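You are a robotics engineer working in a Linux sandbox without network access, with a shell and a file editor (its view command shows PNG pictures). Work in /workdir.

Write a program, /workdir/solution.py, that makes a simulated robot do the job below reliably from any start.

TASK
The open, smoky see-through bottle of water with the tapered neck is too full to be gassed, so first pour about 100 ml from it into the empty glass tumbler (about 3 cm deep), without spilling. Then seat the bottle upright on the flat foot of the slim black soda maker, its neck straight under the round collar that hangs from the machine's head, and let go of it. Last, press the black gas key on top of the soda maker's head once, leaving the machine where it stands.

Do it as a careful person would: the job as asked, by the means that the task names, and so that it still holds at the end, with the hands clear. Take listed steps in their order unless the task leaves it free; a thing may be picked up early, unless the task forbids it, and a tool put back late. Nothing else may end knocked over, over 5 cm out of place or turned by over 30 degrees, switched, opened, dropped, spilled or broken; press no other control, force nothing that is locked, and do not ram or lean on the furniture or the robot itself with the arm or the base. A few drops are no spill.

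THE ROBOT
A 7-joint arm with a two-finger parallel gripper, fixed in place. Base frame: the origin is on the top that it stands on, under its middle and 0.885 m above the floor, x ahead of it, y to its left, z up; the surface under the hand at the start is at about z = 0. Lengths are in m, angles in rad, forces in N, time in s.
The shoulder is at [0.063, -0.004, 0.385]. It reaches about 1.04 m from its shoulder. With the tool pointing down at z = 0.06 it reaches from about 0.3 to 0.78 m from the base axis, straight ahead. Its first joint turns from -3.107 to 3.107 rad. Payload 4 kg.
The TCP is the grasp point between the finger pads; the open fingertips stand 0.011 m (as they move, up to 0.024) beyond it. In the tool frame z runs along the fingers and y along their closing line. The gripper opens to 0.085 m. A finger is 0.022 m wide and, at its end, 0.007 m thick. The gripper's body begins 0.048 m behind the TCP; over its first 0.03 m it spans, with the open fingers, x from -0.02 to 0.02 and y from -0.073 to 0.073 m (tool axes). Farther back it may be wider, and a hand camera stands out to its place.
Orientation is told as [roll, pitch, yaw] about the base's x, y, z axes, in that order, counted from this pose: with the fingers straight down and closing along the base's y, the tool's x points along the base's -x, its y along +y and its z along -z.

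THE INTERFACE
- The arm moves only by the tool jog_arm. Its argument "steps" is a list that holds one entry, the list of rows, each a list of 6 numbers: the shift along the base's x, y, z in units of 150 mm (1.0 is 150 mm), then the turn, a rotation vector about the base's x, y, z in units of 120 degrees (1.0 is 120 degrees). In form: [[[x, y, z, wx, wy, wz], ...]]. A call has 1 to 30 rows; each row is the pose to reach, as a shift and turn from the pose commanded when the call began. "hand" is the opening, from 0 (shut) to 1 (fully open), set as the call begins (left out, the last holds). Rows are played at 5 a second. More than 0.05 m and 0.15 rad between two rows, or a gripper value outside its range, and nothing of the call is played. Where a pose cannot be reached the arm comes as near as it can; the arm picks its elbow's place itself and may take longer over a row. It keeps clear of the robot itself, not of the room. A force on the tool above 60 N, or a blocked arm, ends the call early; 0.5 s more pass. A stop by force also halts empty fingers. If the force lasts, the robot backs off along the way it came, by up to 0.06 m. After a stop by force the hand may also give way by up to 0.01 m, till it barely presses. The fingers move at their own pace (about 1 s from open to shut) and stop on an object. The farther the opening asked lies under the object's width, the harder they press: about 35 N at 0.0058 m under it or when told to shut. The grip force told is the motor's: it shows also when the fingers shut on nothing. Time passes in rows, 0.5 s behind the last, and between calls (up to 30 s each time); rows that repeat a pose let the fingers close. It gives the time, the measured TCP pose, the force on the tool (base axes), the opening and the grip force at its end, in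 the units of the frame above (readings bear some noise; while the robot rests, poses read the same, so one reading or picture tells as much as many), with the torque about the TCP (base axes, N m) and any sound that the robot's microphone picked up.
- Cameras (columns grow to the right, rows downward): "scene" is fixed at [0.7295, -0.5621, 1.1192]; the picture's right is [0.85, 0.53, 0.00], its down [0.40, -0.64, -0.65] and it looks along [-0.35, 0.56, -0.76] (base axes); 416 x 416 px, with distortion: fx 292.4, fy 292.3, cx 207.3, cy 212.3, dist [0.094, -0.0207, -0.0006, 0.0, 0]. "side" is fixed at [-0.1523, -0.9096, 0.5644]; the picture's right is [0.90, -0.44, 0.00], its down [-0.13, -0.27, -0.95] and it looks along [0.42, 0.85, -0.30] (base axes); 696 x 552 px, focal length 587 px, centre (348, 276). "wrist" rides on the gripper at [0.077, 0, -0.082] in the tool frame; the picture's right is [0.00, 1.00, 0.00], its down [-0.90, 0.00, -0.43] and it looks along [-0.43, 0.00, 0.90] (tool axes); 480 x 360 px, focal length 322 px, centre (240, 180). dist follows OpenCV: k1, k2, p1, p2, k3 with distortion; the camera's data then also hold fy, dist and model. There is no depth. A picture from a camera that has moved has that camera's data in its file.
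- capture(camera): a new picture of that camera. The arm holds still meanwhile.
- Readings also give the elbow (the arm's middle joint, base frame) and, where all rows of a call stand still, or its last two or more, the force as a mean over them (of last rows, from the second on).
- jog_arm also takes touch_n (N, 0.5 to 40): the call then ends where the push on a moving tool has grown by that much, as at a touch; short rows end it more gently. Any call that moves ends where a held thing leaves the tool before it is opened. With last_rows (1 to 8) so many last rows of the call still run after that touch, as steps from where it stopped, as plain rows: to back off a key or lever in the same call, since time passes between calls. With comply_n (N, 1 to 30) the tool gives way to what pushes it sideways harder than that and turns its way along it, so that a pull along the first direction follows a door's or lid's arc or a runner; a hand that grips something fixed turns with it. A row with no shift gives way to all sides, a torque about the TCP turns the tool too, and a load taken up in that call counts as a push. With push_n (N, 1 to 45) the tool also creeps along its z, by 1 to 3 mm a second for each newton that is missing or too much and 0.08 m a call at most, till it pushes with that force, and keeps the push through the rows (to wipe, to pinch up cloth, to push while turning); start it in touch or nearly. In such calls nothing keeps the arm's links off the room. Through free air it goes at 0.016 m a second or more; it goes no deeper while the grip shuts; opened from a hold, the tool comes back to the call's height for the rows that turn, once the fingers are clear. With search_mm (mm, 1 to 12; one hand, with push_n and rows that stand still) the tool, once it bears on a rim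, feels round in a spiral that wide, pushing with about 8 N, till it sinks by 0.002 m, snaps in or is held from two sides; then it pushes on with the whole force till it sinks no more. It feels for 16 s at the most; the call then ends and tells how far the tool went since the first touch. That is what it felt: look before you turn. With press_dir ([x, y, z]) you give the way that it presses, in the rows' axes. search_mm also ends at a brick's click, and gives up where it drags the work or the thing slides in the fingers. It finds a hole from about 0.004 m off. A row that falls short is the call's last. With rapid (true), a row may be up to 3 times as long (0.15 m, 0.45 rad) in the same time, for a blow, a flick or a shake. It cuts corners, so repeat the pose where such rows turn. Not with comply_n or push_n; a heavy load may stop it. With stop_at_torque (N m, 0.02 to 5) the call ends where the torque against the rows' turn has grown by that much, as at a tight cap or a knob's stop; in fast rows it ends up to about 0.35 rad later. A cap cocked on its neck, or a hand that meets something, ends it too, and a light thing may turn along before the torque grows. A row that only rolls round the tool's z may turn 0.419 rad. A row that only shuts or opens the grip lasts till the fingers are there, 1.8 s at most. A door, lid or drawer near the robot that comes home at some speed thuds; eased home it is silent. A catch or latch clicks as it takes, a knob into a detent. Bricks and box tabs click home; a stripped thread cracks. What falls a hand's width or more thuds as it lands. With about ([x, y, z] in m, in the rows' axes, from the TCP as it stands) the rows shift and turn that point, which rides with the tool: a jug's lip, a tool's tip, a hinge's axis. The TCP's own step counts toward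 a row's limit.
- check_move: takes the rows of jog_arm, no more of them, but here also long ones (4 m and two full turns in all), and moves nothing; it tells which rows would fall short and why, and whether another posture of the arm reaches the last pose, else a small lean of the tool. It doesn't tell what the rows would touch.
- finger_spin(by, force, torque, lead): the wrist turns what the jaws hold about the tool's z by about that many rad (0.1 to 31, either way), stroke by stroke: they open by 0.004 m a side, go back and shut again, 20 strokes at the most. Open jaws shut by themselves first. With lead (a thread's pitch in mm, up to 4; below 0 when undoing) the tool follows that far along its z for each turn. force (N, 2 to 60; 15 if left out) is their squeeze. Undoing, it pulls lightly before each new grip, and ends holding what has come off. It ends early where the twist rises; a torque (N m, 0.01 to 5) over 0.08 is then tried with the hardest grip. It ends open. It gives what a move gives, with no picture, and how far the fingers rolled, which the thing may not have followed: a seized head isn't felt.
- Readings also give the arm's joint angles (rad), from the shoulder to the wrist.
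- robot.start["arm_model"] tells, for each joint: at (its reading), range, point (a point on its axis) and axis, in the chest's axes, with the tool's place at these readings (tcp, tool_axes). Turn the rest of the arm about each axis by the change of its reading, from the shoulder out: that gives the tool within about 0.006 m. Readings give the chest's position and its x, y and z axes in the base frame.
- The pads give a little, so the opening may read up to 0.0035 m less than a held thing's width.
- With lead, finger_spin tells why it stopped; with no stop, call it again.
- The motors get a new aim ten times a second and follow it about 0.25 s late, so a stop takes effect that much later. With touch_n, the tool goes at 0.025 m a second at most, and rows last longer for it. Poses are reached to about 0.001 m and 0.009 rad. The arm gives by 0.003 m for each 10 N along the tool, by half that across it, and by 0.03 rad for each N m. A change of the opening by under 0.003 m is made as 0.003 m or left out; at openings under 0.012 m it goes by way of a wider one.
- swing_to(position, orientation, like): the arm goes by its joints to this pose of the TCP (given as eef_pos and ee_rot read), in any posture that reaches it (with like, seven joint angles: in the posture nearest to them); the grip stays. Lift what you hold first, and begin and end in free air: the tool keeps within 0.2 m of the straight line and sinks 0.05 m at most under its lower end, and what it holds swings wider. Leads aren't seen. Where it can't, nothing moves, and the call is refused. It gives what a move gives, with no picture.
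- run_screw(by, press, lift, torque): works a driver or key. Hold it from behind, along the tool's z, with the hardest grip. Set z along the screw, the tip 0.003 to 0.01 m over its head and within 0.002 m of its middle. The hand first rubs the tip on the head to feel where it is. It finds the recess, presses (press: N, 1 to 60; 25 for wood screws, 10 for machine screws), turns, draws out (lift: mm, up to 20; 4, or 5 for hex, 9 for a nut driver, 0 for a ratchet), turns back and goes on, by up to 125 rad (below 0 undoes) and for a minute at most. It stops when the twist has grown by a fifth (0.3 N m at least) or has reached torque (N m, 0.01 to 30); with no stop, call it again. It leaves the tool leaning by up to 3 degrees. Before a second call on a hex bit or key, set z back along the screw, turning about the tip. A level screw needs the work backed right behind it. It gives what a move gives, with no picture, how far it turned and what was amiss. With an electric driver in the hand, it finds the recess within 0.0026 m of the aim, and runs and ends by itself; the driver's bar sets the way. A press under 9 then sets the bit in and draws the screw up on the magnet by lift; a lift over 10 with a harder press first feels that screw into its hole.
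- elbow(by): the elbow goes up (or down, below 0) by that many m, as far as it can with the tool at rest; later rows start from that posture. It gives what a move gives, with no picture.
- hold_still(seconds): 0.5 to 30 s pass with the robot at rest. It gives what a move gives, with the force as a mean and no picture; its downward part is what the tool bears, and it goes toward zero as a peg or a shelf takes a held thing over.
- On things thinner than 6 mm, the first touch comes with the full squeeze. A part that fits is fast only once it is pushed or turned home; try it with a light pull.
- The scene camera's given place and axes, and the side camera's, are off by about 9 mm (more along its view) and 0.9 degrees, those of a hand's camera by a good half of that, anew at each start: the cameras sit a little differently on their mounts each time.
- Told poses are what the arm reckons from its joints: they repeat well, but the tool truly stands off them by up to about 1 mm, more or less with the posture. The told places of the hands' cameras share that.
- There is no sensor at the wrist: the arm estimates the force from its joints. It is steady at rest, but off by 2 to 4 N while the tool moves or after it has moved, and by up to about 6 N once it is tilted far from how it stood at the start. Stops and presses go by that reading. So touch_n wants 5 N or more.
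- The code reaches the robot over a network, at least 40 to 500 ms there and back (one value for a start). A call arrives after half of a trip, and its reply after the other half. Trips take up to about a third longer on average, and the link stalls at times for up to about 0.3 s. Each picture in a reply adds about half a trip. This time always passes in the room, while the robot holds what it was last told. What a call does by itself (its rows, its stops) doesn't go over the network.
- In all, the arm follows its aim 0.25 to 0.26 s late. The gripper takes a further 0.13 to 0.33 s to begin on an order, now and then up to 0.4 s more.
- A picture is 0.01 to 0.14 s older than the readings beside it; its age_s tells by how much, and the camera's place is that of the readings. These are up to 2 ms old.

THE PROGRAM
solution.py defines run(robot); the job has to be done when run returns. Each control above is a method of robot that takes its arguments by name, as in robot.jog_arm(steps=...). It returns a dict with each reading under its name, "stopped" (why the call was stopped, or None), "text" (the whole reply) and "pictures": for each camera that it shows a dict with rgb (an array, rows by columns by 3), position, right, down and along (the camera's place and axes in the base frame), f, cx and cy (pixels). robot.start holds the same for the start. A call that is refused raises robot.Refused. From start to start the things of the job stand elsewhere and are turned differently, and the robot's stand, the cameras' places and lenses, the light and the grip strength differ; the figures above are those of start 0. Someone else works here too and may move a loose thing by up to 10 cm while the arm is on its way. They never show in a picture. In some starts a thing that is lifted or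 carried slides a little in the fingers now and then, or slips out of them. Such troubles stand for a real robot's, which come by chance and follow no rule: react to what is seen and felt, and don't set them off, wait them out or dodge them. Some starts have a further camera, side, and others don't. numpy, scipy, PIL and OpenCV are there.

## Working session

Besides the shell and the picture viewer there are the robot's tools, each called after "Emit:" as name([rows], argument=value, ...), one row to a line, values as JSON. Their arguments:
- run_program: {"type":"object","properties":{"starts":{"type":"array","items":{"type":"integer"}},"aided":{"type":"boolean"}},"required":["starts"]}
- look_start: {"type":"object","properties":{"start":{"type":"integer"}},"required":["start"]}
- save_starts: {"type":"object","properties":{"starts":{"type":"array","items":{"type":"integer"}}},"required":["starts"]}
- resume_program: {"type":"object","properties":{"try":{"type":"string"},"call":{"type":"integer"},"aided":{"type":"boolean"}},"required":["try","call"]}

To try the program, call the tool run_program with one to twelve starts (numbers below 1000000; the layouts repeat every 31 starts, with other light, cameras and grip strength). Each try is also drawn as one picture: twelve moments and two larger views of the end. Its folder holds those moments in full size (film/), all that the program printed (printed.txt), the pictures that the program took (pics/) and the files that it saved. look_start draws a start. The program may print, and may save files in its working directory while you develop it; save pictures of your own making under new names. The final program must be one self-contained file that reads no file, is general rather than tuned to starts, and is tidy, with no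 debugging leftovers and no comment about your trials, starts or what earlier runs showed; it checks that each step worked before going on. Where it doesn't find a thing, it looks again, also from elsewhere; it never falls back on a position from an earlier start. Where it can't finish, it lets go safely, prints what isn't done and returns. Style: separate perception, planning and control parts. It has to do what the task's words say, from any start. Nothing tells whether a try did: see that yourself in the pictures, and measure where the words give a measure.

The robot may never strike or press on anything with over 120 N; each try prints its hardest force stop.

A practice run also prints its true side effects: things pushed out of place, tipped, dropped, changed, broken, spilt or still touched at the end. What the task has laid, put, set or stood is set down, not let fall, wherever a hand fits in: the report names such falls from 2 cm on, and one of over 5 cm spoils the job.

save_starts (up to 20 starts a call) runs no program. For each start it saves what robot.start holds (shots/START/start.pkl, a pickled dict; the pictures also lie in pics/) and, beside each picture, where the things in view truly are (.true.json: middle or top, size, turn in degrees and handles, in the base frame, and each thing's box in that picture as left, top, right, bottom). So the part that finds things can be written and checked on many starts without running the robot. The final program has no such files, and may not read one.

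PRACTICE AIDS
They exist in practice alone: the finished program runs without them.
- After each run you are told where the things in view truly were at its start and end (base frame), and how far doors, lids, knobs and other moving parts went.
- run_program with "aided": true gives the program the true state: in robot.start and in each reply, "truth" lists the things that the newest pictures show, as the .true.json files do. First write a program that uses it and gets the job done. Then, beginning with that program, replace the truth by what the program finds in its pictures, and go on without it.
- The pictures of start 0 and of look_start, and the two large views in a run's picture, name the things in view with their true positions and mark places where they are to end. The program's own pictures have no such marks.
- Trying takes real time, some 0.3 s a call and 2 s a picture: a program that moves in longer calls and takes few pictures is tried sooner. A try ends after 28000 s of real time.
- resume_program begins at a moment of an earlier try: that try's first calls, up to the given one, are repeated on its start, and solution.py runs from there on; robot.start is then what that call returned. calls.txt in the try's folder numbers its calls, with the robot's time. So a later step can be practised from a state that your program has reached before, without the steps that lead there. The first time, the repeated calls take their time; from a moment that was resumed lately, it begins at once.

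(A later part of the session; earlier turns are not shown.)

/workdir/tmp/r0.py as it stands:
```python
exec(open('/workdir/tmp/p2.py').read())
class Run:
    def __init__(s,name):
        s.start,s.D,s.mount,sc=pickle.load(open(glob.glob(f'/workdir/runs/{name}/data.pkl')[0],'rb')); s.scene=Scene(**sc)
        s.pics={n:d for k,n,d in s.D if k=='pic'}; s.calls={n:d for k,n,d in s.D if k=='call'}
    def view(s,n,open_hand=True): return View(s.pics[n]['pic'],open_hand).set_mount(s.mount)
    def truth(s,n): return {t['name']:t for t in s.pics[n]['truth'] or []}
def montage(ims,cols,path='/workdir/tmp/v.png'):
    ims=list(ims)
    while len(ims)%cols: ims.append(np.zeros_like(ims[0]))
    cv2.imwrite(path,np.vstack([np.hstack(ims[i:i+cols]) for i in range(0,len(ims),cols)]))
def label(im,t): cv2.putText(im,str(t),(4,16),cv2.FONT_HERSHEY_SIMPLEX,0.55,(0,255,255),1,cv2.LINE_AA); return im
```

Emit:
run_program(starts=[84,85,86,83,132,134], aided=true)

```text
start 84: the program ran to its end; ended at 376 s after 179 calls; force stops 0; side effects: none; picture: runs/023_start84/film.png
truly, at the start (base frame, m): soda bottle middle [0.275, 0.532, 0.111], turned 120.0 degrees; tumbler middle [0.282, -0.011, 0.046], turned 58.0 degrees; soda maker stand top [0.162, 0.675, 0.016], turned 0.0 degrees; soda maker gas key middle [0.162, 0.7, 0.34], slid to -0.0 (shut 0.0, open 0.004); ice maker lid middle [-0.031, 0.685, 0.407], turned to -0.0 degrees (shut 0.0, open 100.0); soda maker bottle collar middle [0.162, 0.675, 0.269], slid to 0.0 (shut 0.0, open 0.03); coffee machine lid middle [-0.404, 0.442, 0.346], turned to -0.0 degrees (shut 0.0, open 100.0)
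truly, at the end (base frame, m): soda bottle middle [0.161, 0.674, 0.127], turned 120.0 degrees; tumbler middle [0.282, -0.011, 0.046], turned 58.0 degrees; ice maker lid middle [-0.031, 0.685, 0.407], turned to -0.0 degrees (shut 0.0, open 100.0); soda maker bottle collar middle [0.162, 0.675, 0.269], slid to 0.0 (shut 0.0, open 0.03); coffee canister lid middle [0.272, 0.68, 0.21], turned 180.0 degrees; soda maker middle [0.166, 0.72, 0.19], turned 0.0 degrees
truly, parts that move: soda maker gas key slides from 0 (shut) to 4 (open) mm: -0 at the start, -0 to 4 on the way, -0 at the end; ice maker lid turns from 0 (shut) to 100 (open) degrees: -0 at the start, -0 to -0 on the way, -0 at the end; soda maker bottle collar slides from 0 (shut) to 30 (open) mm: 0 at the start, 0 to 0 on the way, 0 at the end; coffee machine lid turns from 0 (shut) to 100 (open) degrees: -0 at the start, -0 to -0 on the way, -0 at the end

start 85: the program ran to its end; ended at 236 s after 108 calls; force stops 0; side effects: none; picture: runs/023_start85/film.png
truly, at the start (base frame, m): soda bottle middle [0.602, -0.158, 0.111], turned 33.0 degrees; tumbler middle [0.191, -0.171, 0.046], turned -128.0 degrees; soda maker stand top [0.775, -0.062, 0.016], turned -90.0 degrees; soda maker gas key middle [0.8, -0.062, 0.34], slid to -0.0 (shut 0.0, open 0.004)
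truly, at the end (base frame, m): soda bottle middle [0.28, -0.249, 0.111], turned 44.0 degrees; tumbler middle [0.191, -0.171, 0.046], turned -128.0 degrees; soda maker stand top [0.775, -0.062, 0.016], turned -90.0 degrees; soda maker gas key middle [0.8, -0.062, 0.34], slid to -0.0 (shut 0.0, open 0.004); coffee canister lid middle [0.78, -0.172, 0.21], turned 90.0 degrees; soda maker bottle collar middle [0.775, -0.062, 0.269], slid to 0.0 (shut 0.0, open 0.03); coffee canister middle [0.78, -0.172, 0.1], turned 90.0 degrees; soda maker middle [0.82, -0.065, 0.19], turned -90.0 degrees; ice maker lid middle [0.785, 0.132, 0.407], turned to -0.0 degrees (shut 0.0, open 100.0)
truly, parts that move: soda maker gas key slides from 0 (shut) to 4 (open) mm: -0 at the start, -0 to -0 on the way, -0 at the end; ice maker lid turns from 0 (shut) to 100 (open) degrees: -0 at the start, -0 to -0 on the way, -0 at the end; coffee machine lid turns from 0 (shut) to 100 (open) degrees: -0 at the start, -0 to -0 on the way, -0 at the end; ice maker ice key slides from 0 (shut) to 4 (open) mm: -0 at the start, -0 to -0 on the way, -0 at the end; soda maker bottle collar slides from 0 (shut) to 30 (open) mm: 0 at the start, 0 to 0 on the way, 0 at the end
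Not done: seating the bottle, pressing the gas key (there is no free way for the bottle).

start 86: the program ran to its end; ended at 380 s after 181 calls; force stops 0; side effects: none; picture: runs/023_start86/film.png
truly, at the start (base frame, m): soda bottle middle [0.279, -0.389, 0.111], turned -84.0 degrees; tumbler middle [0.054, -0.222, 0.046], turned 32.0 degrees; soda maker stand top [0.61, -0.557, 0.016], turned -135.0 degrees; soda maker gas key middle [0.628, -0.574, 0.34], slid to -0.0 (shut 0.0, open 0.004)
truly, at the end (base frame, m): soda bottle middle [0.611, -0.556, 0.127], turned -27.0 degrees; tumbler middle [0.054, -0.222, 0.046], turned 32.0 degrees; soda maker gas key middle [0.628, -0.574, 0.34], slid to -0.0 (shut 0.0, open 0.004); ice maker lid middle [0.754, -0.427, 0.407], turned to -0.0 degrees (shut 0.0, open 100.0); soda maker bottle collar middle [0.61, -0.557, 0.269], slid to 0.0 (shut 0.0, open 0.03); coffee canister lid middle [0.536, -0.638, 0.21], turned 45.0 degrees; soda maker middle [0.639, -0.591, 0.19], turned -135.0 degrees; ice maker ice key middle [0.866, -0.244, 0.416], slid to -0.0 (shut 0.0, open 0.004)
truly, parts that move: soda maker gas key slides from 0 (shut) to 4 (open) mm: -0 at the start, -0 to 4 on the way, -0 at the end; coffee machine lid turns from 0 (shut) to 100 (open) degrees: -0 at the start, -0 to -0 on the way, -0 at the end; ice maker lid turns from 0 (shut) to 100 (open) degrees: -0 at the start, -0 to -0 on the way, -0 at the end; soda maker bottle collar slides from 0 (shut) to 30 (open) mm: 0 at the start, 0 to 0 on the way, 0 at the end; ice maker ice key slides from 0 (shut) to 4 (open) mm: -0 at the start, -0 to -0 on the way, -0 at the end

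start 83: the program ran to its end; ended at 379 s after 191 calls; force stops 0; side effects: none; picture: runs/023_start83/film.png
truly, at the start (base frame, m): soda bottle middle [0.536, -0.261, 0.111], turned 165.0 degrees; tumbler middle [0.004, -0.403, 0.046], turned -28.0 degrees; soda maker stand top [0.675, -0.262, 0.016], turned -90.0 degrees; soda maker gas key middle [0.7, -0.262, 0.34], slid to -0.0 (shut 0.0, open 0.004); ice maker lid middle [0.685, -0.068, 0.407], turned to -0.0 degrees (shut 0.0, open 100.0); ice maker ice key middle [0.635, 0.14, 0.416], slid to -0.0 (shut 0.0, open 0.004); coffee machine lid middle [0.442, 0.305, 0.346], turned to -0.0 degrees (shut 0.0, open 100.0); soda maker bottle collar middle [0.675, -0.262, 0.269], slid to 0.0 (shut 0.0, open 0.03)
truly, at the end (base frame, m): soda bottle middle [0.676, -0.262, 0.127], turned 108.0 degrees; tumbler middle [0.004, -0.403, 0.046], turned -28.0 degrees; soda maker gas key middle [0.7, -0.262, 0.34], slid to -0.0 (shut 0.0, open 0.004); ice maker lid middle [0.685, -0.068, 0.407], turned to -0.0 degrees (shut 0.0, open 100.0); coffee canister lid middle [0.68, -0.372, 0.21], turned 90.0 degrees; soda maker middle [0.72, -0.265, 0.19], turned -90.0 degrees; ice maker ice key middle [0.635, 0.14, 0.416], slid to -0.0 (shut 0.0, open 0.004)
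truly, parts that move: soda maker gas key slides from 0 (shut) to 4 (open) mm: -0 at the start, -0 to 4 on the way, -0 at the end; ice maker lid turns from 0 (shut) to 100 (open) degrees: -0 at the start, -0 to -0 on the way, -0 at the end; ice maker ice key slides from 0 (shut) to 4 (open) mm: -0 at the start, -0 to -0 on the way, -0 at the end; coffee machine lid turns from 0 (shut) to 100 (open) degrees: -0 at the start, -0 to -0 on the way, -0 at the end; soda maker bottle collar slides from 0 (shut) to 30 (open) mm: 0 at the start, 0 to 0 on the way, 0 at the end

start 132: the program ran to its end; ended at 353 s after 153 calls; force stops 0; side effects: none; picture: runs/023_start132/film.png
truly, at the start (base frame, m): soda bottle middle [0.504, 0.387, 0.111], turned 55.0 degrees; tumbler middle [0.02, 0.372, 0.046], turned 95.0 degrees; soda maker stand top [0.521, 0.575, 0.016], turned -45.0 degrees; soda maker gas key middle [0.539, 0.593, 0.34], slid to -0.0 (shut 0.0, open 0.004); soda maker bottle collar middle [0.521, 0.575, 0.269], slid to 0.0 (shut 0.0, open 0.03); coffee canister lid middle [0.602, 0.501, 0.21], turned 135.0 degrees
truly, at the end (base frame, m): tumbler middle [0.02, 0.372, 0.046], turned 95.0 degrees; ice maker lid middle [0.391, 0.719, 0.407], turned to -0.0 degrees (shut 0.0, open 100.0); coffee canister lid middle [0.602, 0.501, 0.21], turned 135.0 degrees; soda maker middle [0.555, 0.604, 0.19], turned -45.0 degrees; ice maker ice key middle [0.209, 0.831, 0.416], slid to -0.0 (shut 0.0, open 0.004)
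truly, parts that move: soda maker gas key slides from 0 (shut) to 4 (open) mm: -0 at the start, -0 to 4 on the way, -0 at the end; soda maker bottle collar slides from 0 (shut) to 30 (open) mm: 0 at the start, 0 to 0 on the way, 0 at the end; ice maker lid turns from 0 (shut) to 100 (open) degrees: -0 at the start, -0 to -0 on the way, -0 at the end; ice maker ice key slides from 0 (shut) to 4 (open) mm: -0 at the start, -0 to -0 on the way, -0 at the end

start 134: the program ran to its end; ended at 266 s after 125 calls; force stops 0; side effects: none; picture: runs/023_start134/film.png
truly, at the start (base frame, m): soda bottle middle [0.559, 0.35, 0.111], turned 55.0 degrees; tumbler middle [0.24, 0.266, 0.046], turned 172.0 degrees; soda maker stand top [0.556, 0.54, 0.016], turned -45.0 degrees; soda maker gas key middle [0.574, 0.557, 0.34], slid to -0.0 (shut 0.0, open 0.004)
truly, at the end (base frame, m): soda bottle middle [0.555, 0.541, 0.127], turned 24.0 degrees; tumbler middle [0.24, 0.266, 0.046], turned 172.0 degrees; soda maker gas key middle [0.574, 0.557, 0.34], slid to -0.0 (shut 0.0, open 0.004); ice maker lid middle [0.427, 0.684, 0.407], turned to -0.0 degrees (shut 0.0, open 100.0); soda maker bottle collar middle [0.557, 0.54, 0.269], slid to 0.0 (shut 0.0, open 0.03); coffee canister lid middle [0.638, 0.465, 0.21], turned 135.0 degrees; soda maker middle [0.591, 0.569, 0.19], turned -45.0 degrees
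truly, parts that move: soda maker gas key slides from 0 (shut) to 4 (open) mm: -0 at the start, -0 to 4 on the way, -0 at the end; ice maker lid turns from 0 (shut) to 100 (open) degrees: -0 at the start, -0 to -0 on the way, -0 at the end; soda maker bottle collar slides from 0 (shut) to 30 (open) mm: 0 at the start, 0 to 0 on the way, 0 at the end; ice maker ice key slides from 0 (shut) to 4 (open) mm: -0 at the start, -0 to -0 on the way, -0 at the end
```

```bash
cd /workdir && python tmp/B.py '023*'; awk '$1>200' runs/023_start85/log.txt | sed 's/  */ /g' | cut -c1-170 | head -90
```

```text
== 023_start132  end  353.1 
    126.0  #60 shift [-0.5  2.8] -0.5deg 0.63 
    261.7  #110 bottle err 3.6 fs
    296.0  #126 shift [-2.6  0.4] 0.2deg 0.91 
   levels [0.1191, 0.0927] poured [107] in hand [[70, 82, 104]] grasps 3 swings 24 bottle err max 3.6 held min 0.62 seat off 1.4 maker err 1.8
== 023_start134  end  266.1 
   levels [0.1183, 0.093] poured [103] in hand [[75, 105]] grasps 3 swings 18 bottle err max 1.5 held min 0.63 seat off 1.4 maker err 1.4
== 023_start83  end  378.7 
     32.8  survey again
    240.3  #118 shift [ 2.7 -0.1] -0.9deg 0.59 
   levels [0.1182, 0.0944] poured [97] in hand [[75, 101]] grasps 3 swings 40 bottle err max 2.6 held min 0.59 seat off 1.0 maker err 0.2
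== 023_start84  end  375.8 
   levels [0.1187, 0.094] poured [101] in hand [[76, 100]] grasps 3 swings 50 bottle err max 1.5 held min 0.62 seat off 1.4 maker err 0.5
== 023_start85 Not done: seating the bottle, pressing the gas key (there is no free way for the bottle). end  235.4 
    141.8  #69 shift [ 3.6 -1.8] 0.2deg 0.45 ERR [ 3.3  0.7 -1.9] 0deg
    159.0  #75 shift [ 0.4 -1.2] 0.4deg 0.45 ERR [ 3.6  1.3 -0.8] 0deg
    223.5 ! line_up Trouble there is no free way for the bottle
    235.4 ! line_up Trouble there is no free way for the bottle
   levels [0.1183, 0.0944] poured [97] in hand [[62, 98]] grasps 2 swings 27 bottle err max 1.8 held min 0.46 seat off 529.1 maker err 1.4
== 023_start86  end  380.3 
     27.0  survey again
   levels [0.1176, 0.0921] poured [104] in hand [[66, 107]] grasps 4 swings 40 bottle err max 2.1 held min 0.63 seat off 1.4 maker err 1.5
 201.6 . #93 rows 14 {'touch_n': 6.0} tcp [0.282, -0.2472, 0.0836] F [-0.9, 1.2, -1.9] op 0.0732 STOP stopped in row 7: the force on the tool changed by as much as was as
 202.8 . #94 rows 1 {'hand': 1.0} tcp [0.2821, -0.2473, 0.0837] F [-0.8, 0.9, 1.7] op 0.0853 gf 0 
 206.2 . #95 rows 14 tcp [0.3531, -0.1685, 0.1334] F [1.8, 1.3, 1.4] op 0.0853 gf 0 
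 206.2 > open_hand 
 206.2 > look_ahead 
 206.2 . #96 picture wrist soda bottle [0.28, -0.249, 0.111] tumbler [0.191, -0.171, 0.046] 
 206.2 < fit_outline bottle_outline [0.2809, -0.2494] reaches=(3, 2) = ([0.2806, -0.2494], 0.8571) cpu 0.0
 206.2 < find_standing [0.2774, -0.252] = [0.2806, -0.2494] cpu 0.3
 206.2 < water_level = 0.0944 cpu 0.0
 206.2 < locate_bottle = True cpu 0.4
 206.2 < rim_missing [0.1887, -0.1717] [0.2806, -0.2494, 0.0] <(3, 3)> = False cpu 0.0
 206.2 < look_ahead = True cpu 0.4
 206.2 > attempt seat 2 
 206.2 > seat 
 206.2 > rise 
 208.8 . #97 rows 8 tcp [0.3536, -0.1681, 0.2498] F [0.6, 1.3, 1.2] op 0.0853 gf 0 
 208.8 > find_maker 
 208.8 > look_at maker soda_maker_outline [0.7667, -0.0609, 0.0939] 0.1300 [0.0939, 0.1811, 0.2684, 0.3557, 0.4429, 0.5302] (40, 46, 52) (0.3800, 0.4400, 0.5000) 
 212.6 . #98 swing tcp [0.5214, -0.384, 0.3534] F [-2.3, 2.0, -0.1] op 0.0853 gf 0 
 216.2 . #99 swing tcp [0.653, -0.4023, 0.4715] F [-2.1, 1.9, 0.0] op 0.0853 gf 0 
 219.8 . #100 swing tcp [0.671, -0.2838, 0.4682] F [-1.9, 0.5, -1.2] op 0.0853 gf 0 
 223.5 . #101 swing tcp [0.5357, -0.1699, 0.3455] F [0.2, -0.1, -1.1] op 0.0853 gf 0 
 223.5 . #102 picture wrist soda bottle [0.28, -0.249, 0.111] tumbler [0.191, -0.171, 0.046] 
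 223.5 < look_at = cpu 0.2
 223.5 < fit_outline soda_maker_outline [0.7667, -0.0609, 0.0939] = ([0.7756, -0.0615, 0.0029], 0.8065) cpu 0.1
 223.5 < fit_outline canister_outline [0.7891, -0.171] = ([0.7819, -0.1713], 0.7667) cpu 0.0
 223.5 < search_near canister_outline [0.7821, -0.171] 0.0070 = ([0.7819, -0.1713], 0.7667) cpu 0.0
 223.5 > line_up seat_goals 
 223.5 ! line_up Trouble there is no free way for the bottle
 223.5 ! seat Trouble there is no free way for the bottle
 223.5 > stand_clear 
 223.5 > rise 
 223.5 > open_hand 
 223.5 > find_bottle 
 223.5 > _search bottle bottle_candidates close_view locate_bottle 
 223.5 > look_at bottle bottle_outline [0.2806, -0.2494] 0.1100 <(24,)> (42, 52) (0.3300, 0.3800) 
 229.2 . #103 swing tcp [0.1219, -0.2917, 0.2648] F [-0.1, -1.7, -1.1] op 0.0853 gf 0 
 229.2 . #104 picture wrist soda bottle [0.28, -0.249, 0.111] tumbler [0.191, -0.171, 0.046] 
 229.2 < look_at = cpu 0.2
 229.2 < fit_outline bottle_outline [0.2799, -0.2497] reaches=(3, 2) = ([0.2801, -0.2492], 0.8400) cpu 0.0
 229.2 < find_standing [0.2806, -0.2494] = [0.2801, -0.2492] cpu 0.4
 229.2 < water_level = 0.0944 cpu 0.0
 229.2 < locate_bottle = True cpu 0.4
 229.2 > find_tumbler 
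 229.2 > _search tumbler tumbler_candidates close_view locate_tumbler 
 229.2 > look_at tumbler tumbler_outline [0.1887, -0.1717] 0.0800 <(24,)> (55, 68) (0.3000, 0.3600) 
 231.4 . #105 swing tcp [0.0793, -0.235, 0.302] F [-0.6, -0.5, -1.5] op 0.0853 gf 0 
 231.4 . #106 picture wrist soda bottle [0.28, -0.249, 0.111] tumbler [0.191, -0.171, 0.046] 
 231.4 < look_at = cpu 0.2
 231.4 < fit_outline tumbler_outline [0.1887, -0.1717] line=True = ([0.1905, -0.1705], 0.9833) cpu 0.0
 231.4 < locate_tumbler = True cpu 0.0
 231.4 > seat 
 231.4 > rise 
 231.4 > find_maker 
 231.4 > look_at maker soda_maker_outline [0.7756, -0.0615, 0.0029] 0.1300 [0.0029, 0.0902, 0.1775, 0.2647, 0.352, 0.4393] (40, 46, 52) (0.3800, 0.4400, 0.5000) 
 235.4 . #107 swing tcp [0.484, -0.1985, 0.3561] F [-0.8, -0.9, -2.4] op 0.0853 gf 0 
 235.4 . #108 picture wrist soda bottle [0.28, -0.249, 0.111] tumbler [0.191, -0.171, 0.046] 
 235.4 < look_at = cpu 0.2
 235.4 < fit_outline soda_maker_outline [0.7756, -0.0615, 0.0029] = ([0.7759, -0.0609, 0.0086], 0.8065) cpu 0.1
 235.4 < fit_outline canister_outline [0.7889, -0.1713] = ([0.7823, -0.1712], 0.6562) cpu 0.0
 235.4 < search_near canister_outline [0.7819, -0.1713] 0.0070 = ([0.7823, -0.1712], 0.6562) cpu 0.0
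 235.4 > line_up seat_goals 
 235.4 ! line_up Trouble there is no free way for the bottle
 235.4 ! seat Trouble there is no free way for the bottle
 235.4 ! attempt Trouble there is no free way for the bottle
 235.4 > stand_clear 
 235.4 > rise 
 235.4 scene Scene(station=array([ 0.7667, -0.0609, 0.0939]), maker=array([ 0.7759, -0.0609, 0.0086]), canister=array([ 0.7823, -0.1712]), bottle=array([ 0.2801, -0.2492]
```

```bash
cd /workdir && cat src/d_plan.py
```

```text
# ---------------------------------------------------------------------------
# Planning
# ---------------------------------------------------------------------------

CEILING = 1.05


class Arm:
    """Kinematics, for many postures at once."""

    def __init__(self, start):
        model, chest = start["arm_model"], np.array(start["chest position"])
        self.at = np.array(model["at"])
        self.low, self.high = np.array(model["range"]).T
        self.points = np.array(model["point"]) + chest
        self.axes = unit(np.array(model["axis"]))
        self.tcp = np.array(model["tcp"]) + chest
        self.tool = turn(rotvec_of(np.array(model["tool_axes"]).T))
        self.cross = np.cross(np.eye(3), self.axes[:, None])

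    def forward(self, q):
        """The TCP, the tool's axes, and a point and the direction of each joint's axis."""
        change = np.atleast_2d(q) - self.at
        count = len(change)
        rot, shift = np.tile(np.eye(3), (count, 1, 1)), np.zeros((count, 3))
        points, axes = np.empty((count, 7, 3)), np.empty((count, 7, 3))
        for i, cross in enumerate(self.cross):
            points[:, i], axes[:, i] = rot @ self.points[i] + shift, rot @ self.axes[i]
            angle = change[:, i, None, None]
            rot = rot @ (np.eye(3) + np.sin(angle) * cross + (1 - np.cos(angle)) * (cross @ cross))
            shift = points[:, i] - rot @ self.points[i]
        return rot @ self.tcp + shift, rot @ self.tool, points, axes

    def follow(self, q, position, axes, rounds=3):
        """Reaches poses by the least joint motion, as the robot's own jog does."""
        q = np.atleast_2d(q)
        for _ in range(rounds):
            tcp, tool, points, joints = self.forward(q)
            jacobian = np.concatenate([np.cross(joints, tcp[:, None] - points), joints], 2)
            error = np.concatenate([position - tcp, rotvec_of(axes @ tool.transpose(0, 2, 1))], 1)
            gram = jacobian.transpose(0, 2, 1) @ jacobian + 1e-4 * np.eye(6)
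            step = (jacobian @ np.linalg.solve(gram, error[..., None]))[..., 0]
            q = q + step * np.minimum(1.0, 0.5 / (np.abs(step).max(1, keepdims=True) + 1e-9))
        return q, np.linalg.norm(error, axis=1) < 2e-3

    def solve(self, position, axes, rng, tries):
        """Postures for each of the poses, and the number of the pose that each one reaches."""
        which = np.repeat(np.arange(len(position)), tries)
        wrist = position[which] - 0.31 * axes[which, :, 2]
        seeds = rng.normal([0, 0.7, 0, 1.7, 0, 0, 0], [0, 0.4, 0.9, 0.3, 1.0, 0.9, 1.0], (len(which), 7))
        seeds[:, 0] = np.arctan2(wrist[:, 1], wrist[:, 0] - self.points[0, 0]) + 0.7 * seeds[:, 2]
        q, reached = self.follow(seeds, position[which], axes[which], rounds=18)
        q = wrap(q)
        good = reached & (self.room(q) > 0.12)
        return q[good], which[good]

    def room(self, q):
        """How far the joints are from their ends; the straight elbow counts as one."""
        ends = np.minimum(q - self.low, self.high - q)
        return np.minimum(ends.min(-1), q[..., 3] - 0.25)


def distance_to(solids, points):
    """Signed distance from each point to the nearest of the solids."""
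    x, y, z = (points[..., i].astype(np.float32) for i in range(3))
    nearest = np.full(x.shape, 9.0, np.float32)
    for cx, cy, yaw, half_x, half_y, rounding, bottom, top in np.array(solids, np.float32).reshape(-1, 8):
        dx, dy = x - cx, y - cy
        a = np.abs(dx * np.cos(yaw) + dy * np.sin(yaw)) - half_x
        b = np.abs(dy * np.cos(yaw) - dx * np.sin(yaw)) - half_y
        level = np.hypot(np.maximum(a, 0), np.maximum(b, 0)) + np.minimum(np.maximum(a, b), 0) - rounding
        height = np.maximum(bottom - z, z - top)
        outside = np.hypot(np.maximum(level, 0), np.maximum(height, 0))
        nearest = np.minimum(nearest, outside + np.minimum(np.maximum(level, height), 0))
    return nearest


@dataclass
class Space:
    """What a motion has to keep clear of.

    The hand is meant to come close to the `taken` solids and its load to the `served` ones;
    the `ground` solids count for the load alone.
    """
    arm: Arm
    solids: list
    opening: float = FULL_OPENING
    load: np.ndarray = field(default_factory=lambda: np.zeros((0, 4)))
    taken: list = field(default_factory=list)
    served: list = field(default_factory=list)
    ground: list = field(default_factory=list)

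    def gaps(self, q):
        """The least gaps of the hand, the load and the arm's two links (0.015 m less), and the hand's height."""
        tcp, tool, points, _ = self.arm.forward(q)
        shoulder, upper_arm = points[:, 1, None], (points[:, 3] - points[:, 1])[:, None]
        fixed, gaps, heights = self.solids + STAND_SOLIDS, [], []
        for balls, solids in ((hand_balls(self.opening), self.served), (self.load, self.ground)):
            centres = tcp[:, None] + balls[:, :3] @ tool.transpose(0, 2, 1)
            share = np.clip(((centres - shoulder) * upper_arm).sum(2) / (upper_arm ** 2).sum(2), 0, 1)
            gap = np.min([distance_to(fixed + BASE_COLUMN + solids, centres), CEILING - centres[..., 2],
                          np.linalg.norm(centres - shoulder - share[..., None] * upper_arm, axis=2) - 0.062], 0)
            gaps.append((gap - balls[:, 3]).min(1, initial=1.0))
            heights.append((centres[..., 2] - balls[:, 3]).min(1, initial=1.0))
        for a, b, balls, own in ((1, 3, UPPER_ARM, []), (3, 5, FOREARM, BASE_COLUMN)):
            share, radius = np.array(balls).T
            centres = points[:, a, None] + share[:, None] * (points[:, b] - points[:, a])[:, None]
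            gap = np.minimum(distance_to(fixed + self.taken + self.served + own, centres), centres[..., 2])
            gaps.append((gap - radius).min(1) - 0.015)
        return np.array(gaps + heights[:1])

    def clearance(self, q):
        return self.gaps(q).min(0)

    def track(self, q, position, axes, least=0.008):
        """Follows paths (n, steps) from n postures. Gives the last postures and each path's risk."""
        q, alive, worst = q.copy(), np.arange(len(q)), np.zeros((6, len(q)))
        risk = np.full(len(q), np.inf)
        least = np.minimum(least, self.gaps(q) - 0.002) if len(q) else least
        for step in range(position.shape[1]):
            if not len(alive):
                break
            before = q[alive]
            q[alive], reached = self.arm.follow(before, position[alive, step], axes[alive, step])
            gaps, room = self.gaps(q[alive]), self.arm.room(q[alive])
            now = np.vstack([np.exp(-gaps / 0.015), np.exp(-room / 0.12) * 3]) * 4
            worst[:, alive] = np.maximum(worst[:, alive], now) + now / position.shape[1]
            smooth = np.abs(q[alive] - before).max(1) < 0.45
            alive = alive[reached & smooth & (gaps > least[:, alive]).all(0) & (room > 0.1)]
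        risk[alive] = worst[:, alive].sum(0)
        return q, risk


def joint_line(a, b, step=0.04):
    return np.linspace(a, b, int(np.abs(b - a).max() / step) + 2)


def line_check(space, start, goal):
    """A test for straight joint motions on the way from start to goal.

    They keep clear of the solids, and above a bottle wherever it may stand; near their ends, as far as these do.
    """
    ends = space.gaps(np.array([start, goal])) - 0.004
    margins = np.array([0.035, 0.035, 0.025, 0.025, BOTTLE_HEIGHT + 0.015])[:, None]

    def free(a, b):
        line = joint_line(a, b)
        near_ends = [ends[:, k, None] + 0.04 * np.abs(line - end).max(1) for k, end in enumerate((start, goal))]
        return bool((space.gaps(line) > np.minimum(margins, np.minimum(*near_ends))).all())
    return free


def joint_route(space, start, goal, rng):
    """Postures that lead from start to goal by straight, free joint motions, or None."""
    free = line_check(space, start, goal)

    def grow(tree, toward, reach):
        nearest = int(np.argmin([np.linalg.norm(node - toward) for node, _ in tree]))
        way = toward - tree[nearest][0]
        node = tree[nearest][0] + way * min(1.0, reach / (np.linalg.norm(way) + 1e-9))
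        if not free(tree[nearest][0], node):
            return None
        tree.append((node, nearest))
        return node

    def branch(tree):
        nodes, index = [], len(tree) - 1
        while index is not None:
            nodes.append(tree[index][0])
            index = tree[index][1]
        return nodes

    if free(start, goal):
        return [start, goal]
    trees = [[(start, None)], [(goal, None)]]
    for round_ in range(900):
        one, other = trees[round_ % 2], trees[1 - round_ % 2]
        sample = start + rng.random() * (goal - start) + rng.normal(0, 0.25 + round_ / 500, 7)
        node = grow(one, np.clip(sample, space.arm.low + 0.4, space.arm.high - 0.15), 0.7)
        if node is not None and grow(other, node, np.inf) is not None:
            break
    else:
        return None
    route = branch(trees[0])[::-1] + branch(trees[1])[1:]
    for _ in range(80):
        dense = np.vstack([joint_line(a, b, 0.2)[:-1] for a, b in zip(route, route[1:])] + [goal])
        corners = [k for k, q in enumerate(dense) if any(np.array_equal(q, node) for node in route)]
        i, j = np.sort(rng.choice(len(dense), 2, replace=False))
        if any(i < k < j for k in corners) and free(dense[i], dense[j]):
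            route = [dense[k] for k in sorted({i, j, *corners}) if not i < k < j]
    return route


def swing_stops(arm, route):
    """Cuts a route into swings so short that the robot takes each one straight."""
    def pieces(a, b):
        tcp = arm.forward(np.linspace(a, b, 9))[0]
        bow = np.linalg.norm(tcp - np.linspace(tcp[0], tcp[-1], 9), axis=1).max()
        sag = min(tcp[0, 2], tcp[-1, 2]) - tcp[:, 2].min()
        if bow < 0.08 and sag < 0.02 and np.abs(b - a).max() < 1.6:
            return [b]
        return pieces(a, (a + b) / 2) + pieces((a + b) / 2, b)
    return [stop for a, b in zip(route, route[1:]) for stop in pieces(a, b)]


def way_up(space, q, height):
    """The posture straight above q with the TCP at that height, or as near to it as is free; None if there is none."""
    tcp, tool = (part[0] for part in space.arm.forward(q)[:2])
    lifts = (height - tcp[2]) * np.array([1.0, 0.7, 0.4])
    position = tcp + lifts[:, None, None] * np.linspace(0, 1, 8)[:, None] * UP
    tops, risks = space.track(np.tile(q, (3, 1)), position, np.tile(tool, (3, 8, 1, 1)))
    free = np.isfinite(risks) & (lifts > 0.02)
    return tops[np.argmax(free)] if free.any() else None


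def camera_poses(target, azimuths, dips, distances):
    """Tool poses from which the hand's camera looks at the target."""
    azimuth, dip, distance = np.array(list(itertools.product(azimuths, dips, distances))).T
    axes = tool_axes(azimuth, dip - CAMERA_DIP)
    return target - distance[:, None] * tool_axes(azimuth, dip)[..., 2] - axes @ CAMERA_PLACE, axes


def route_to_any(space, start, position, axes, rng, cost=0.0, margin=0.03):
    """A route to the handiest of these tool poses, and that pose's number."""
    q, which = space.arm.solve(position, axes, rng, max(6, 200 // len(position)))
    near, reached = space.arm.follow(np.tile(start, (len(position), 1)), position, axes, rounds=25)
    reached &= space.arm.room(near) > 0.12
    q, which = np.vstack([q, near[reached]]), np.r_[which, np.flatnonzero(reached)]
    if len(q):
        gap = space.clearance(q)
        price = (np.broadcast_to(cost, len(position))[which] + 0.15 * np.linalg.norm(q - start, axis=1)
                 + 0.1 * np.abs(q[:, [2, 4, 6]]).sum(1) - 10 * np.minimum(gap, 0.07)
                 - 2 * np.minimum(space.arm.room(q), 0.35))
        choice = []
        for k in np.argsort(price):
            if gap[k] > margin and len(choice) < 8 and all(np.abs(q[k] - q[other]).max() > 0.25 for other in choice):
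                choice.append(k)
        straight = [k for k in choice
                    if price[k] < price[choice[0]] + 0.5 and line_check(space, start, q[k])(start, q[k])]
        for k in straight + choice[:3]:
            route = joint_route(space, start, q[k], rng)
            if route is not None:
                return route, which[k]
    raise Trouble("no free way to that pose")


# Handling the bottle. A place is (x, y, height of its base, azimuth of the hand).

CARRY_HEIGHT = 0.015
APPROACH, APPROACH_RISE, APPROACH_PITCH = 0.11, 0.05, rad(15)
POUR_DISTANCE = 0.12
SEAT_RUN = 0.115
RELEASE_OPENING = 0.081


@dataclass(frozen=True)
class Grip:
    """A hold on the upright bottle: the TCP's height on it, the hand's pitch, and how far its axis lies ahead."""
    height: float
    pitch: float
    ahead: float

    def poses(self, places):
        azimuth = places[..., 3]
        return places[..., :3] + self.height * UP - self.ahead * heading(azimuth), tool_axes(azimuth, self.pitch)

    def approach(self, places, distances):
        """The open hand's poses so far before each place: the farther, the higher and steeper, to spare the wrist."""
        share, azimuth = np.asarray(distances) / APPROACH, places[..., 3, None]
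        back = share[:, None] * (APPROACH_RISE * UP - APPROACH * heading(azimuth))
        return self.poses(places)[0][..., None, :] + back, tool_axes(azimuth, self.pitch + share * APPROACH_PITCH)

    def frame(self, tcp, tool):
        """The middle of the held bottle's base, and its axes."""
        axes = tool @ tool_axes(0.0, self.pitch).T
        return tcp + axes @ [self.ahead, 0.0, -self.height], axes

    def place(self, tcp, tool):
        base, axes = self.frame(tcp, tool)
        return np.r_[base, np.arctan2(axes[1, 0], axes[0, 0])]

    def shifted(self, shift):
        return Grip(self.height - shift[2], np.clip(self.pitch - shift[3], rad(8), rad(30)), self.ahead + shift[0])

    def space(self, arm, scene, *served):
        """The space for the hand with the bottle in it."""
        z = np.array([0.02, 0.05, 0.08, 0.11, 0.135, 0.16, 0.185, 0.21])
        centres = np.c_[np.full(len(z), self.ahead), np.zeros(len(z)), z - self.height] @ tool_axes(0.0, self.pitch)
        return Space(arm, scene.solids_but("bottle", *served), RELEASE_OPENING,
                     np.c_[centres, bottle_radius(z) + 0.003], served=scene.solids(*served),
                     ground=[] if served else unfit_ground(scene.station))


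POURING_GRIP = Grip(0.083, rad(13), 0.003)  # at the tilted bottle's centre of mass
CARRYING_GRIP = Grip(0.1, rad(18), 0.003)  # keeps the wrist above the tumbler
SEATING_GRIP = Grip(0.1, rad(18), 0.007)  # keeps the knuckles short of the canister


def at_height(places, z):
    return places * [1, 1, 0, 1] + [0, 0, z, 0]


@dataclass
class Starts:
    """Ways to take the bottle: postures before and at the grasp, the lifted bottle's places, their risks."""
    before: np.ndarray
    holding: np.ndarray
    places: np.ndarray
    risks: np.ndarray


@dataclass
class Goals:
    """Places to carry the bottle to in a grip, and the tool's path that follows at each through its own space."""
    grip: Grip
    places: np.ndarray
    costs: np.ndarray
    position: np.ndarray
    axes: np.ndarray
    space: Space
    least: float = 0.008
    risks: np.ndarray = None

    def rated(self, rng):
        """The goals with the least risk of each one's path in any posture."""
        q, which = self.space.arm.solve(self.position[:, 0], self.axes[:, 0], rng, max(6, 600 // len(self.places)))
        free = self.space.clearance(q) > self.least
        risks = np.full(len(self.places), np.inf)
        np.minimum.at(risks, which[free], self.follow(q[free], which[free]))
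        return replace(self, risks=risks)

    def follow(self, q, which):
        return self.space.track(q, self.position[which], self.axes[which], self.least)[1]


@dataclass
class Carry:
    """The posture before the grasp (None: as the arm stands), the grip, and the places to carry the bottle through."""
    before: np.ndarray
    grip: Grip
    places: np.ndarray
    cost: float

    @property
    def span(self):
        return np.linalg.norm(np.ptp(self.places[:, :2], axis=0))


def grasp_starts(arm, scene, grip, q, rng, azimuth=None):
    """All ways to take the standing bottle; with an azimuth, only the way on from posture q."""
    anew = azimuth is None
    azimuth = np.arange(-np.pi, np.pi, rad(5)) if anew else np.array([azimuth])
    places = np.c_[np.tile(on_table(scene.bottle), (len(azimuth), 1)), azimuth]
    position, axes = grip.approach(places, np.linspace(APPROACH, 0.0, 6))
    space = Space(arm, scene.solids_but("bottle"), taken=scene.solids("bottle"))
    before, which = arm.solve(position[:, 0], axes[:, 0], rng, 24) if anew else (q[None], np.array([0]))
    if anew:
        free = space.clearance(before) > 0.012
        before, which = before[free], which[free]
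    holding, risks = space.track(before, position[which], axes[which], least=0.005)
    risks += 0.15 * np.linalg.norm(before - q, axis=1)
    good = np.isfinite(risks)
    return Starts(before[good], holding[good], at_height(places[which[good]], CARRY_HEIGHT), risks[good])


def plan_carry(space, starts, goals, rng, samples=900):
    """The least risky way from one of the starts to one of the goals, low over the table; None if there is none."""
    if not len(starts.places) or not np.isfinite(goals.risks + goals.costs).any():
        return None
    ways = goals.places - starts.places[:, None]
    ways[..., 3] = wrap(ways[..., 3])
    prior = (starts.risks[:, None] + goals.risks + goals.costs + 0.7 * np.abs(ways[..., 3])
             + 2 * np.linalg.norm(ways[..., :2], axis=2)).ravel()
    best, share = None, np.linspace(0.0, 1.0, 33)[:, None]
    for warmth in (0.5, 1.2, 3.0, 6.0):
        weight = np.exp((prior.min() - prior) / warmth)
        start, goal = np.divmod(rng.choice(len(prior), samples, p=weight / weight.sum()), len(goals.places))
        bows = rng.normal(0, [0.1, 0.1, 0.0, 0.35], (2, samples, 4)) * rng.uniform(-0.3, 1.5, (samples, 1)).clip(0)
        places = (starts.places[start, None] + share * ways[start, goal][:, None]
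                  + np.sin(np.pi * share) * bows[0][:, None] + 0.3 * np.sin(2 * np.pi * share) * bows[1][:, None])
        q, costs = space.track(starts.holding[start], *goals.grip.poses(places))
        on = np.flatnonzero(np.isfinite(costs))
        costs[on] += goals.follow(q[on], goal[on])
        costs += (starts.risks[start] + goals.costs[goal]
                  + np.linalg.norm(np.diff(places, axis=1) * [4, 4, 4, 0.8], axis=2).sum(1))
        k = int(np.argmin(costs))
        if np.isfinite(costs[k]) and (best is None or costs[k] < best.cost):
            best = Carry(starts.before[start[k]], goals.grip, places[k], costs[k])
        if best is not None and best.cost < prior.min() + 2.5 + 2 * warmth:
            break
    return best


def way_out(space, q, grip, place):
    """The open hand's poses from posture q away from the bottle; higher or cut short, if that keeps the arm clearer."""
    tcp, tool = (part[0] for part in space.arm.forward(q)[:2])
    end, end_axes = (part[0] for part in grip.approach(place, [APPROACH]))
    reach, lift = np.array(list(itertools.product((1.0, 0.5), (0.0, 0.03, 0.08)))).T
    share = reach[:, None, None] * np.linspace(0.0, 1.0, 13)[1:, None]
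    position = tcp + share * (end - tcp) + lift[:, None, None] * np.minimum(4 * share, 1) * UP
    axes = turn(share.reshape(-1, 1) * rotvec_of(end_axes @ tool.T)).reshape(*position.shape, 3) @ tool
    q, gaps = np.tile(q, (len(position), 1)), np.full(len(position), 0.008)
    for step in range(position.shape[1]):
        q, reached = space.arm.follow(q, position[:, step], axes[:, step])
        gaps = np.minimum(gaps, np.where(reached & (space.arm.room(q) > 0), space.clearance(q), -0.1))
    best = np.argmax(gaps - 0.05 * lift + 0.012 * reach)
    return position[best], axes[best]


def standing_room(scene, points):
    """The gap around the bottle if it stood at these points."""
    solids = scene.solids_but("bottle") + STAND_SOLIDS + unfit_ground(scene.station)
    return distance_to(solids, points) - BODY_RADIUS


def detours(scene, places, step=0.01):
    """How much longer than a straight line the bottle's way to each place is, through wide gaps only."""
    grid = table_grid(step, CARRY_HEIGHT)
    wide, way = standing_room(scene, grid) > 0.025, np.zeros(grid.shape[:2])
    reached = np.linalg.norm(grid[..., :2] - scene.bottle, axis=2) < 0.04
    for k in range(130):
        reached = ndimage.binary_dilation(reached, ndimage.generate_binary_structure(2, 1 + k % 2), mask=wide)
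        way += step * ~reached
    columns, rows = np.rint((places[:, :2] - grid[0, 0, :2]) / step).astype(int).T
    way = ndimage.minimum_filter(way, 7)[rows, columns]
    return np.maximum(way - np.linalg.norm(places[:, :2] - scene.bottle, axis=1), 0.0)


def stretches(places):
    """Cuts a carry so short that a bottle which slips onto the table is not dragged over before the next look."""
    steps = np.diff(places, axis=0)
    lengthwise = np.abs((steps[:, :3] * heading(places[1:, 3])).sum(1)) / 0.04
    way = np.r_[0, np.cumsum(np.maximum(lengthwise, np.linalg.norm(steps * [1, 1, 1, 0.2], axis=1) / 0.15) + 1e-6)]
    at = np.linspace(0, way[-1], 6 * int(way[-1] + 1) + 1)[1:]
    return np.column_stack([np.interp(at, way, axis) for axis in places.T]).reshape(-1, 6, 4)


def standing_goals(arm, scene, places, costs, rng):
    """Places where the bottle is set down, to be taken anew from any side."""
    leaving = CARRYING_GRIP.approach(at_height(places, 0.0), np.linspace(0.0, APPROACH, 5))
    return Goals(CARRYING_GRIP, places, costs, *leaving, Space(arm, scene.solids_but("bottle"))).rated(rng)


def retreat_goals(arm, scene, stops, rng):
    """The places that the bottle was taken from on its way here."""
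    places = at_height(np.array(stops), CARRY_HEIGHT)
    away = np.linalg.norm(places[:, :2] - scene.bottle, axis=1) > 0.04
    return standing_goals(arm, scene, places, np.where(away, 0.0, np.inf), rng)


def staging_goals(arm, scene, goals, rng, count=500):
    """Places at or near the handiest of the goals."""
    total = goals.risks + goals.costs
    weight = (1 + total - total.min()) ** -2.0
    which = rng.choice(len(total), count, p=weight / weight.sum())
    offsets = rng.normal(0, 1, (count, 2)) * rng.choice([0.0, 0.0, 0.04, 0.12, 0.25], (count, 1))
    turns = rng.uniform(-np.pi, np.pi, count) * np.sqrt(rng.random(count))
    places = goals.places[which] + np.c_[offsets, np.zeros(count), turns]
    costs = total[which] + 40 * np.linalg.norm(offsets, axis=1) + 0.5 * np.abs(turns)
    return standing_goals(arm, scene, places, costs, rng)


# Pouring.

def water_volume(level):
    z = np.linspace(BOTTLE_WALL, level, 200)
    return 1e6 * np.pi * np.mean((bottle_radius(z) - BOTTLE_WALL) ** 2) * np.ptp(z)


def kept_volume(tilt):
    """What stays in the bottle at this tilt."""
    z = np.linspace(BOTTLE_WALL, BOTTLE_HEIGHT, 400)
    radius = bottle_radius(z) - BOTTLE_WALL
    shore = np.clip((radius[-1] - (BOTTLE_HEIGHT - z) / np.tan(tilt)) / radius, -1, 1)
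    return 1e6 * np.mean(radius ** 2 * (np.arccos(shore) - shore * np.sqrt(1 - shore ** 2))) * np.ptp(z)


def tilt_keeping(volume):
    return brentq(lambda tilt: kept_volume(tilt) - np.clip(volume, 200, 640), rad(5), rad(95))


def pour_poses(grip, places, tumbler, tilts):
    """The tool's poses while the bottle tilts from its places till its lip is over the tumbler."""
    ahead, tilts = unit((on_table(tumbler) - places[:, :3]) * [1, 1, 0])[:, None], np.asarray(tilts)
    spin = turn((np.cross(UP, ahead) * tilts[:, None]).reshape(-1, 3)).reshape(len(places), -1, 3, 3)
    share = np.sin(np.pi / 2 * np.minimum(tilts / rad(55), 1.0))[:, None]
    upright_lip = places[:, None, :3] + NECK_RADIUS * ahead + BOTTLE_HEIGHT * UP
    lip = (1 - share) * upright_lip + share * (on_table(tumbler) + 0.004 * ahead)
    over_table = CARRY_HEIGHT + BOTTLE_HEIGHT * np.cos(tilts) + (BODY_RADIUS - NECK_RADIUS) * np.sin(tilts)
    lip[..., 2] = np.maximum(over_table, TUMBLER_HEIGHT + 0.022 + 0.055 * np.cos(tilts))
    tcp, tool = grip.poses(places)
    return lip + (spin @ (tcp[:, None] - upright_lip)[..., None])[..., 0], spin @ tool[:, None]


def pour_goals(arm, scene, rng):
    """Places beside the tumbler. Best is to tilt sideways, so that the bottle lies on the lower finger."""
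    toward, side = rad(np.array(list(itertools.product(np.arange(0, 360, 6), np.arange(-90, 91, 15))))).T
    places = np.c_[on_table(scene.tumbler, CARRY_HEIGHT) - POUR_DISTANCE * heading(toward), toward - side]
    standing = standing_room(scene, places[:, :3]) > 0.012
    places, costs = places[standing], 6 * (np.pi / 2 - np.abs(side[standing])) + 12 * detours(scene, places[standing])
    moves = (POURING_GRIP.approach(at_height(places, 0.0), APPROACH * (1 - np.abs(np.linspace(-1, 1, 7)))),
             pour_poses(POURING_GRIP, places, scene.tumbler, rad(np.arange(0, 88, 6.2))))
    return Goals(POURING_GRIP, places, costs, *(np.concatenate(parts, 1) for parts in zip(*moves)),
                 POURING_GRIP.space(arm, scene, "tumbler")).rated(rng)


# Seating the bottle and pressing the key.

def seat_places(maker, azimuth, runs):
    """Places so far short of the seat: high enough for the foot's edge, then low enough for the collar."""
    places = on_table(maker) - np.asarray(runs)[:, None] * heading(maker[2])
    places[:, 2] = FOOT_TOP + np.interp(runs, [0.05, 0.08], [0.004, 0.009])
    return np.c_[places, np.full(len(places), azimuth)]


def seat_goals(arm, scene, rng):
    """Places before the soda maker's foot, from which the hand passes best between the machine's neighbours."""
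    ways = np.array([seat_places(scene.maker, azimuth, np.linspace(SEAT_RUN, 0.0, 12))
                     for azimuth in scene.maker[2] + rad(np.arange(-4.0, 16.0, 0.5))])
    position, axes = SEATING_GRIP.poses(ways)
    balls = hand_balls(RELEASE_OPENING)
    centres = position[:, -1, None] + balls[:, :3] @ axes[:, -1].transpose(0, 2, 1)
    gaps = np.minimum((distance_to(scene.solids_but("bottle"), centres) - balls[:, 3]).min(1), 0.01)
    return Goals(SEATING_GRIP, at_height(ways[:, 0], CARRY_HEIGHT), 3000 * (gaps.max() - gaps), position, axes,
                 SEATING_GRIP.space(arm, scene, "maker"), max(gaps.max() - 0.003, -0.006)).rated(rng)


def key_poses(maker, heights):
    """Tool poses (n, heights) whose shut fingertips' lowest edge lies so high over the gas key, and their costs."""
    azimuth, pitch = np.array(list(itertools.product(maker[2] + rad(np.arange(-10, 91, 10)),
                                                     rad([30, 40, 50, 60, 70])))).T
    axes = np.repeat(tool_axes(azimuth, pitch)[:, None], len(heights), 1)
    return placed(KEY_TOP, maker) + np.asarray(heights)[:, None] * UP - axes @ SHUT_TIP, axes, np.abs(pitch - rad(55))
```

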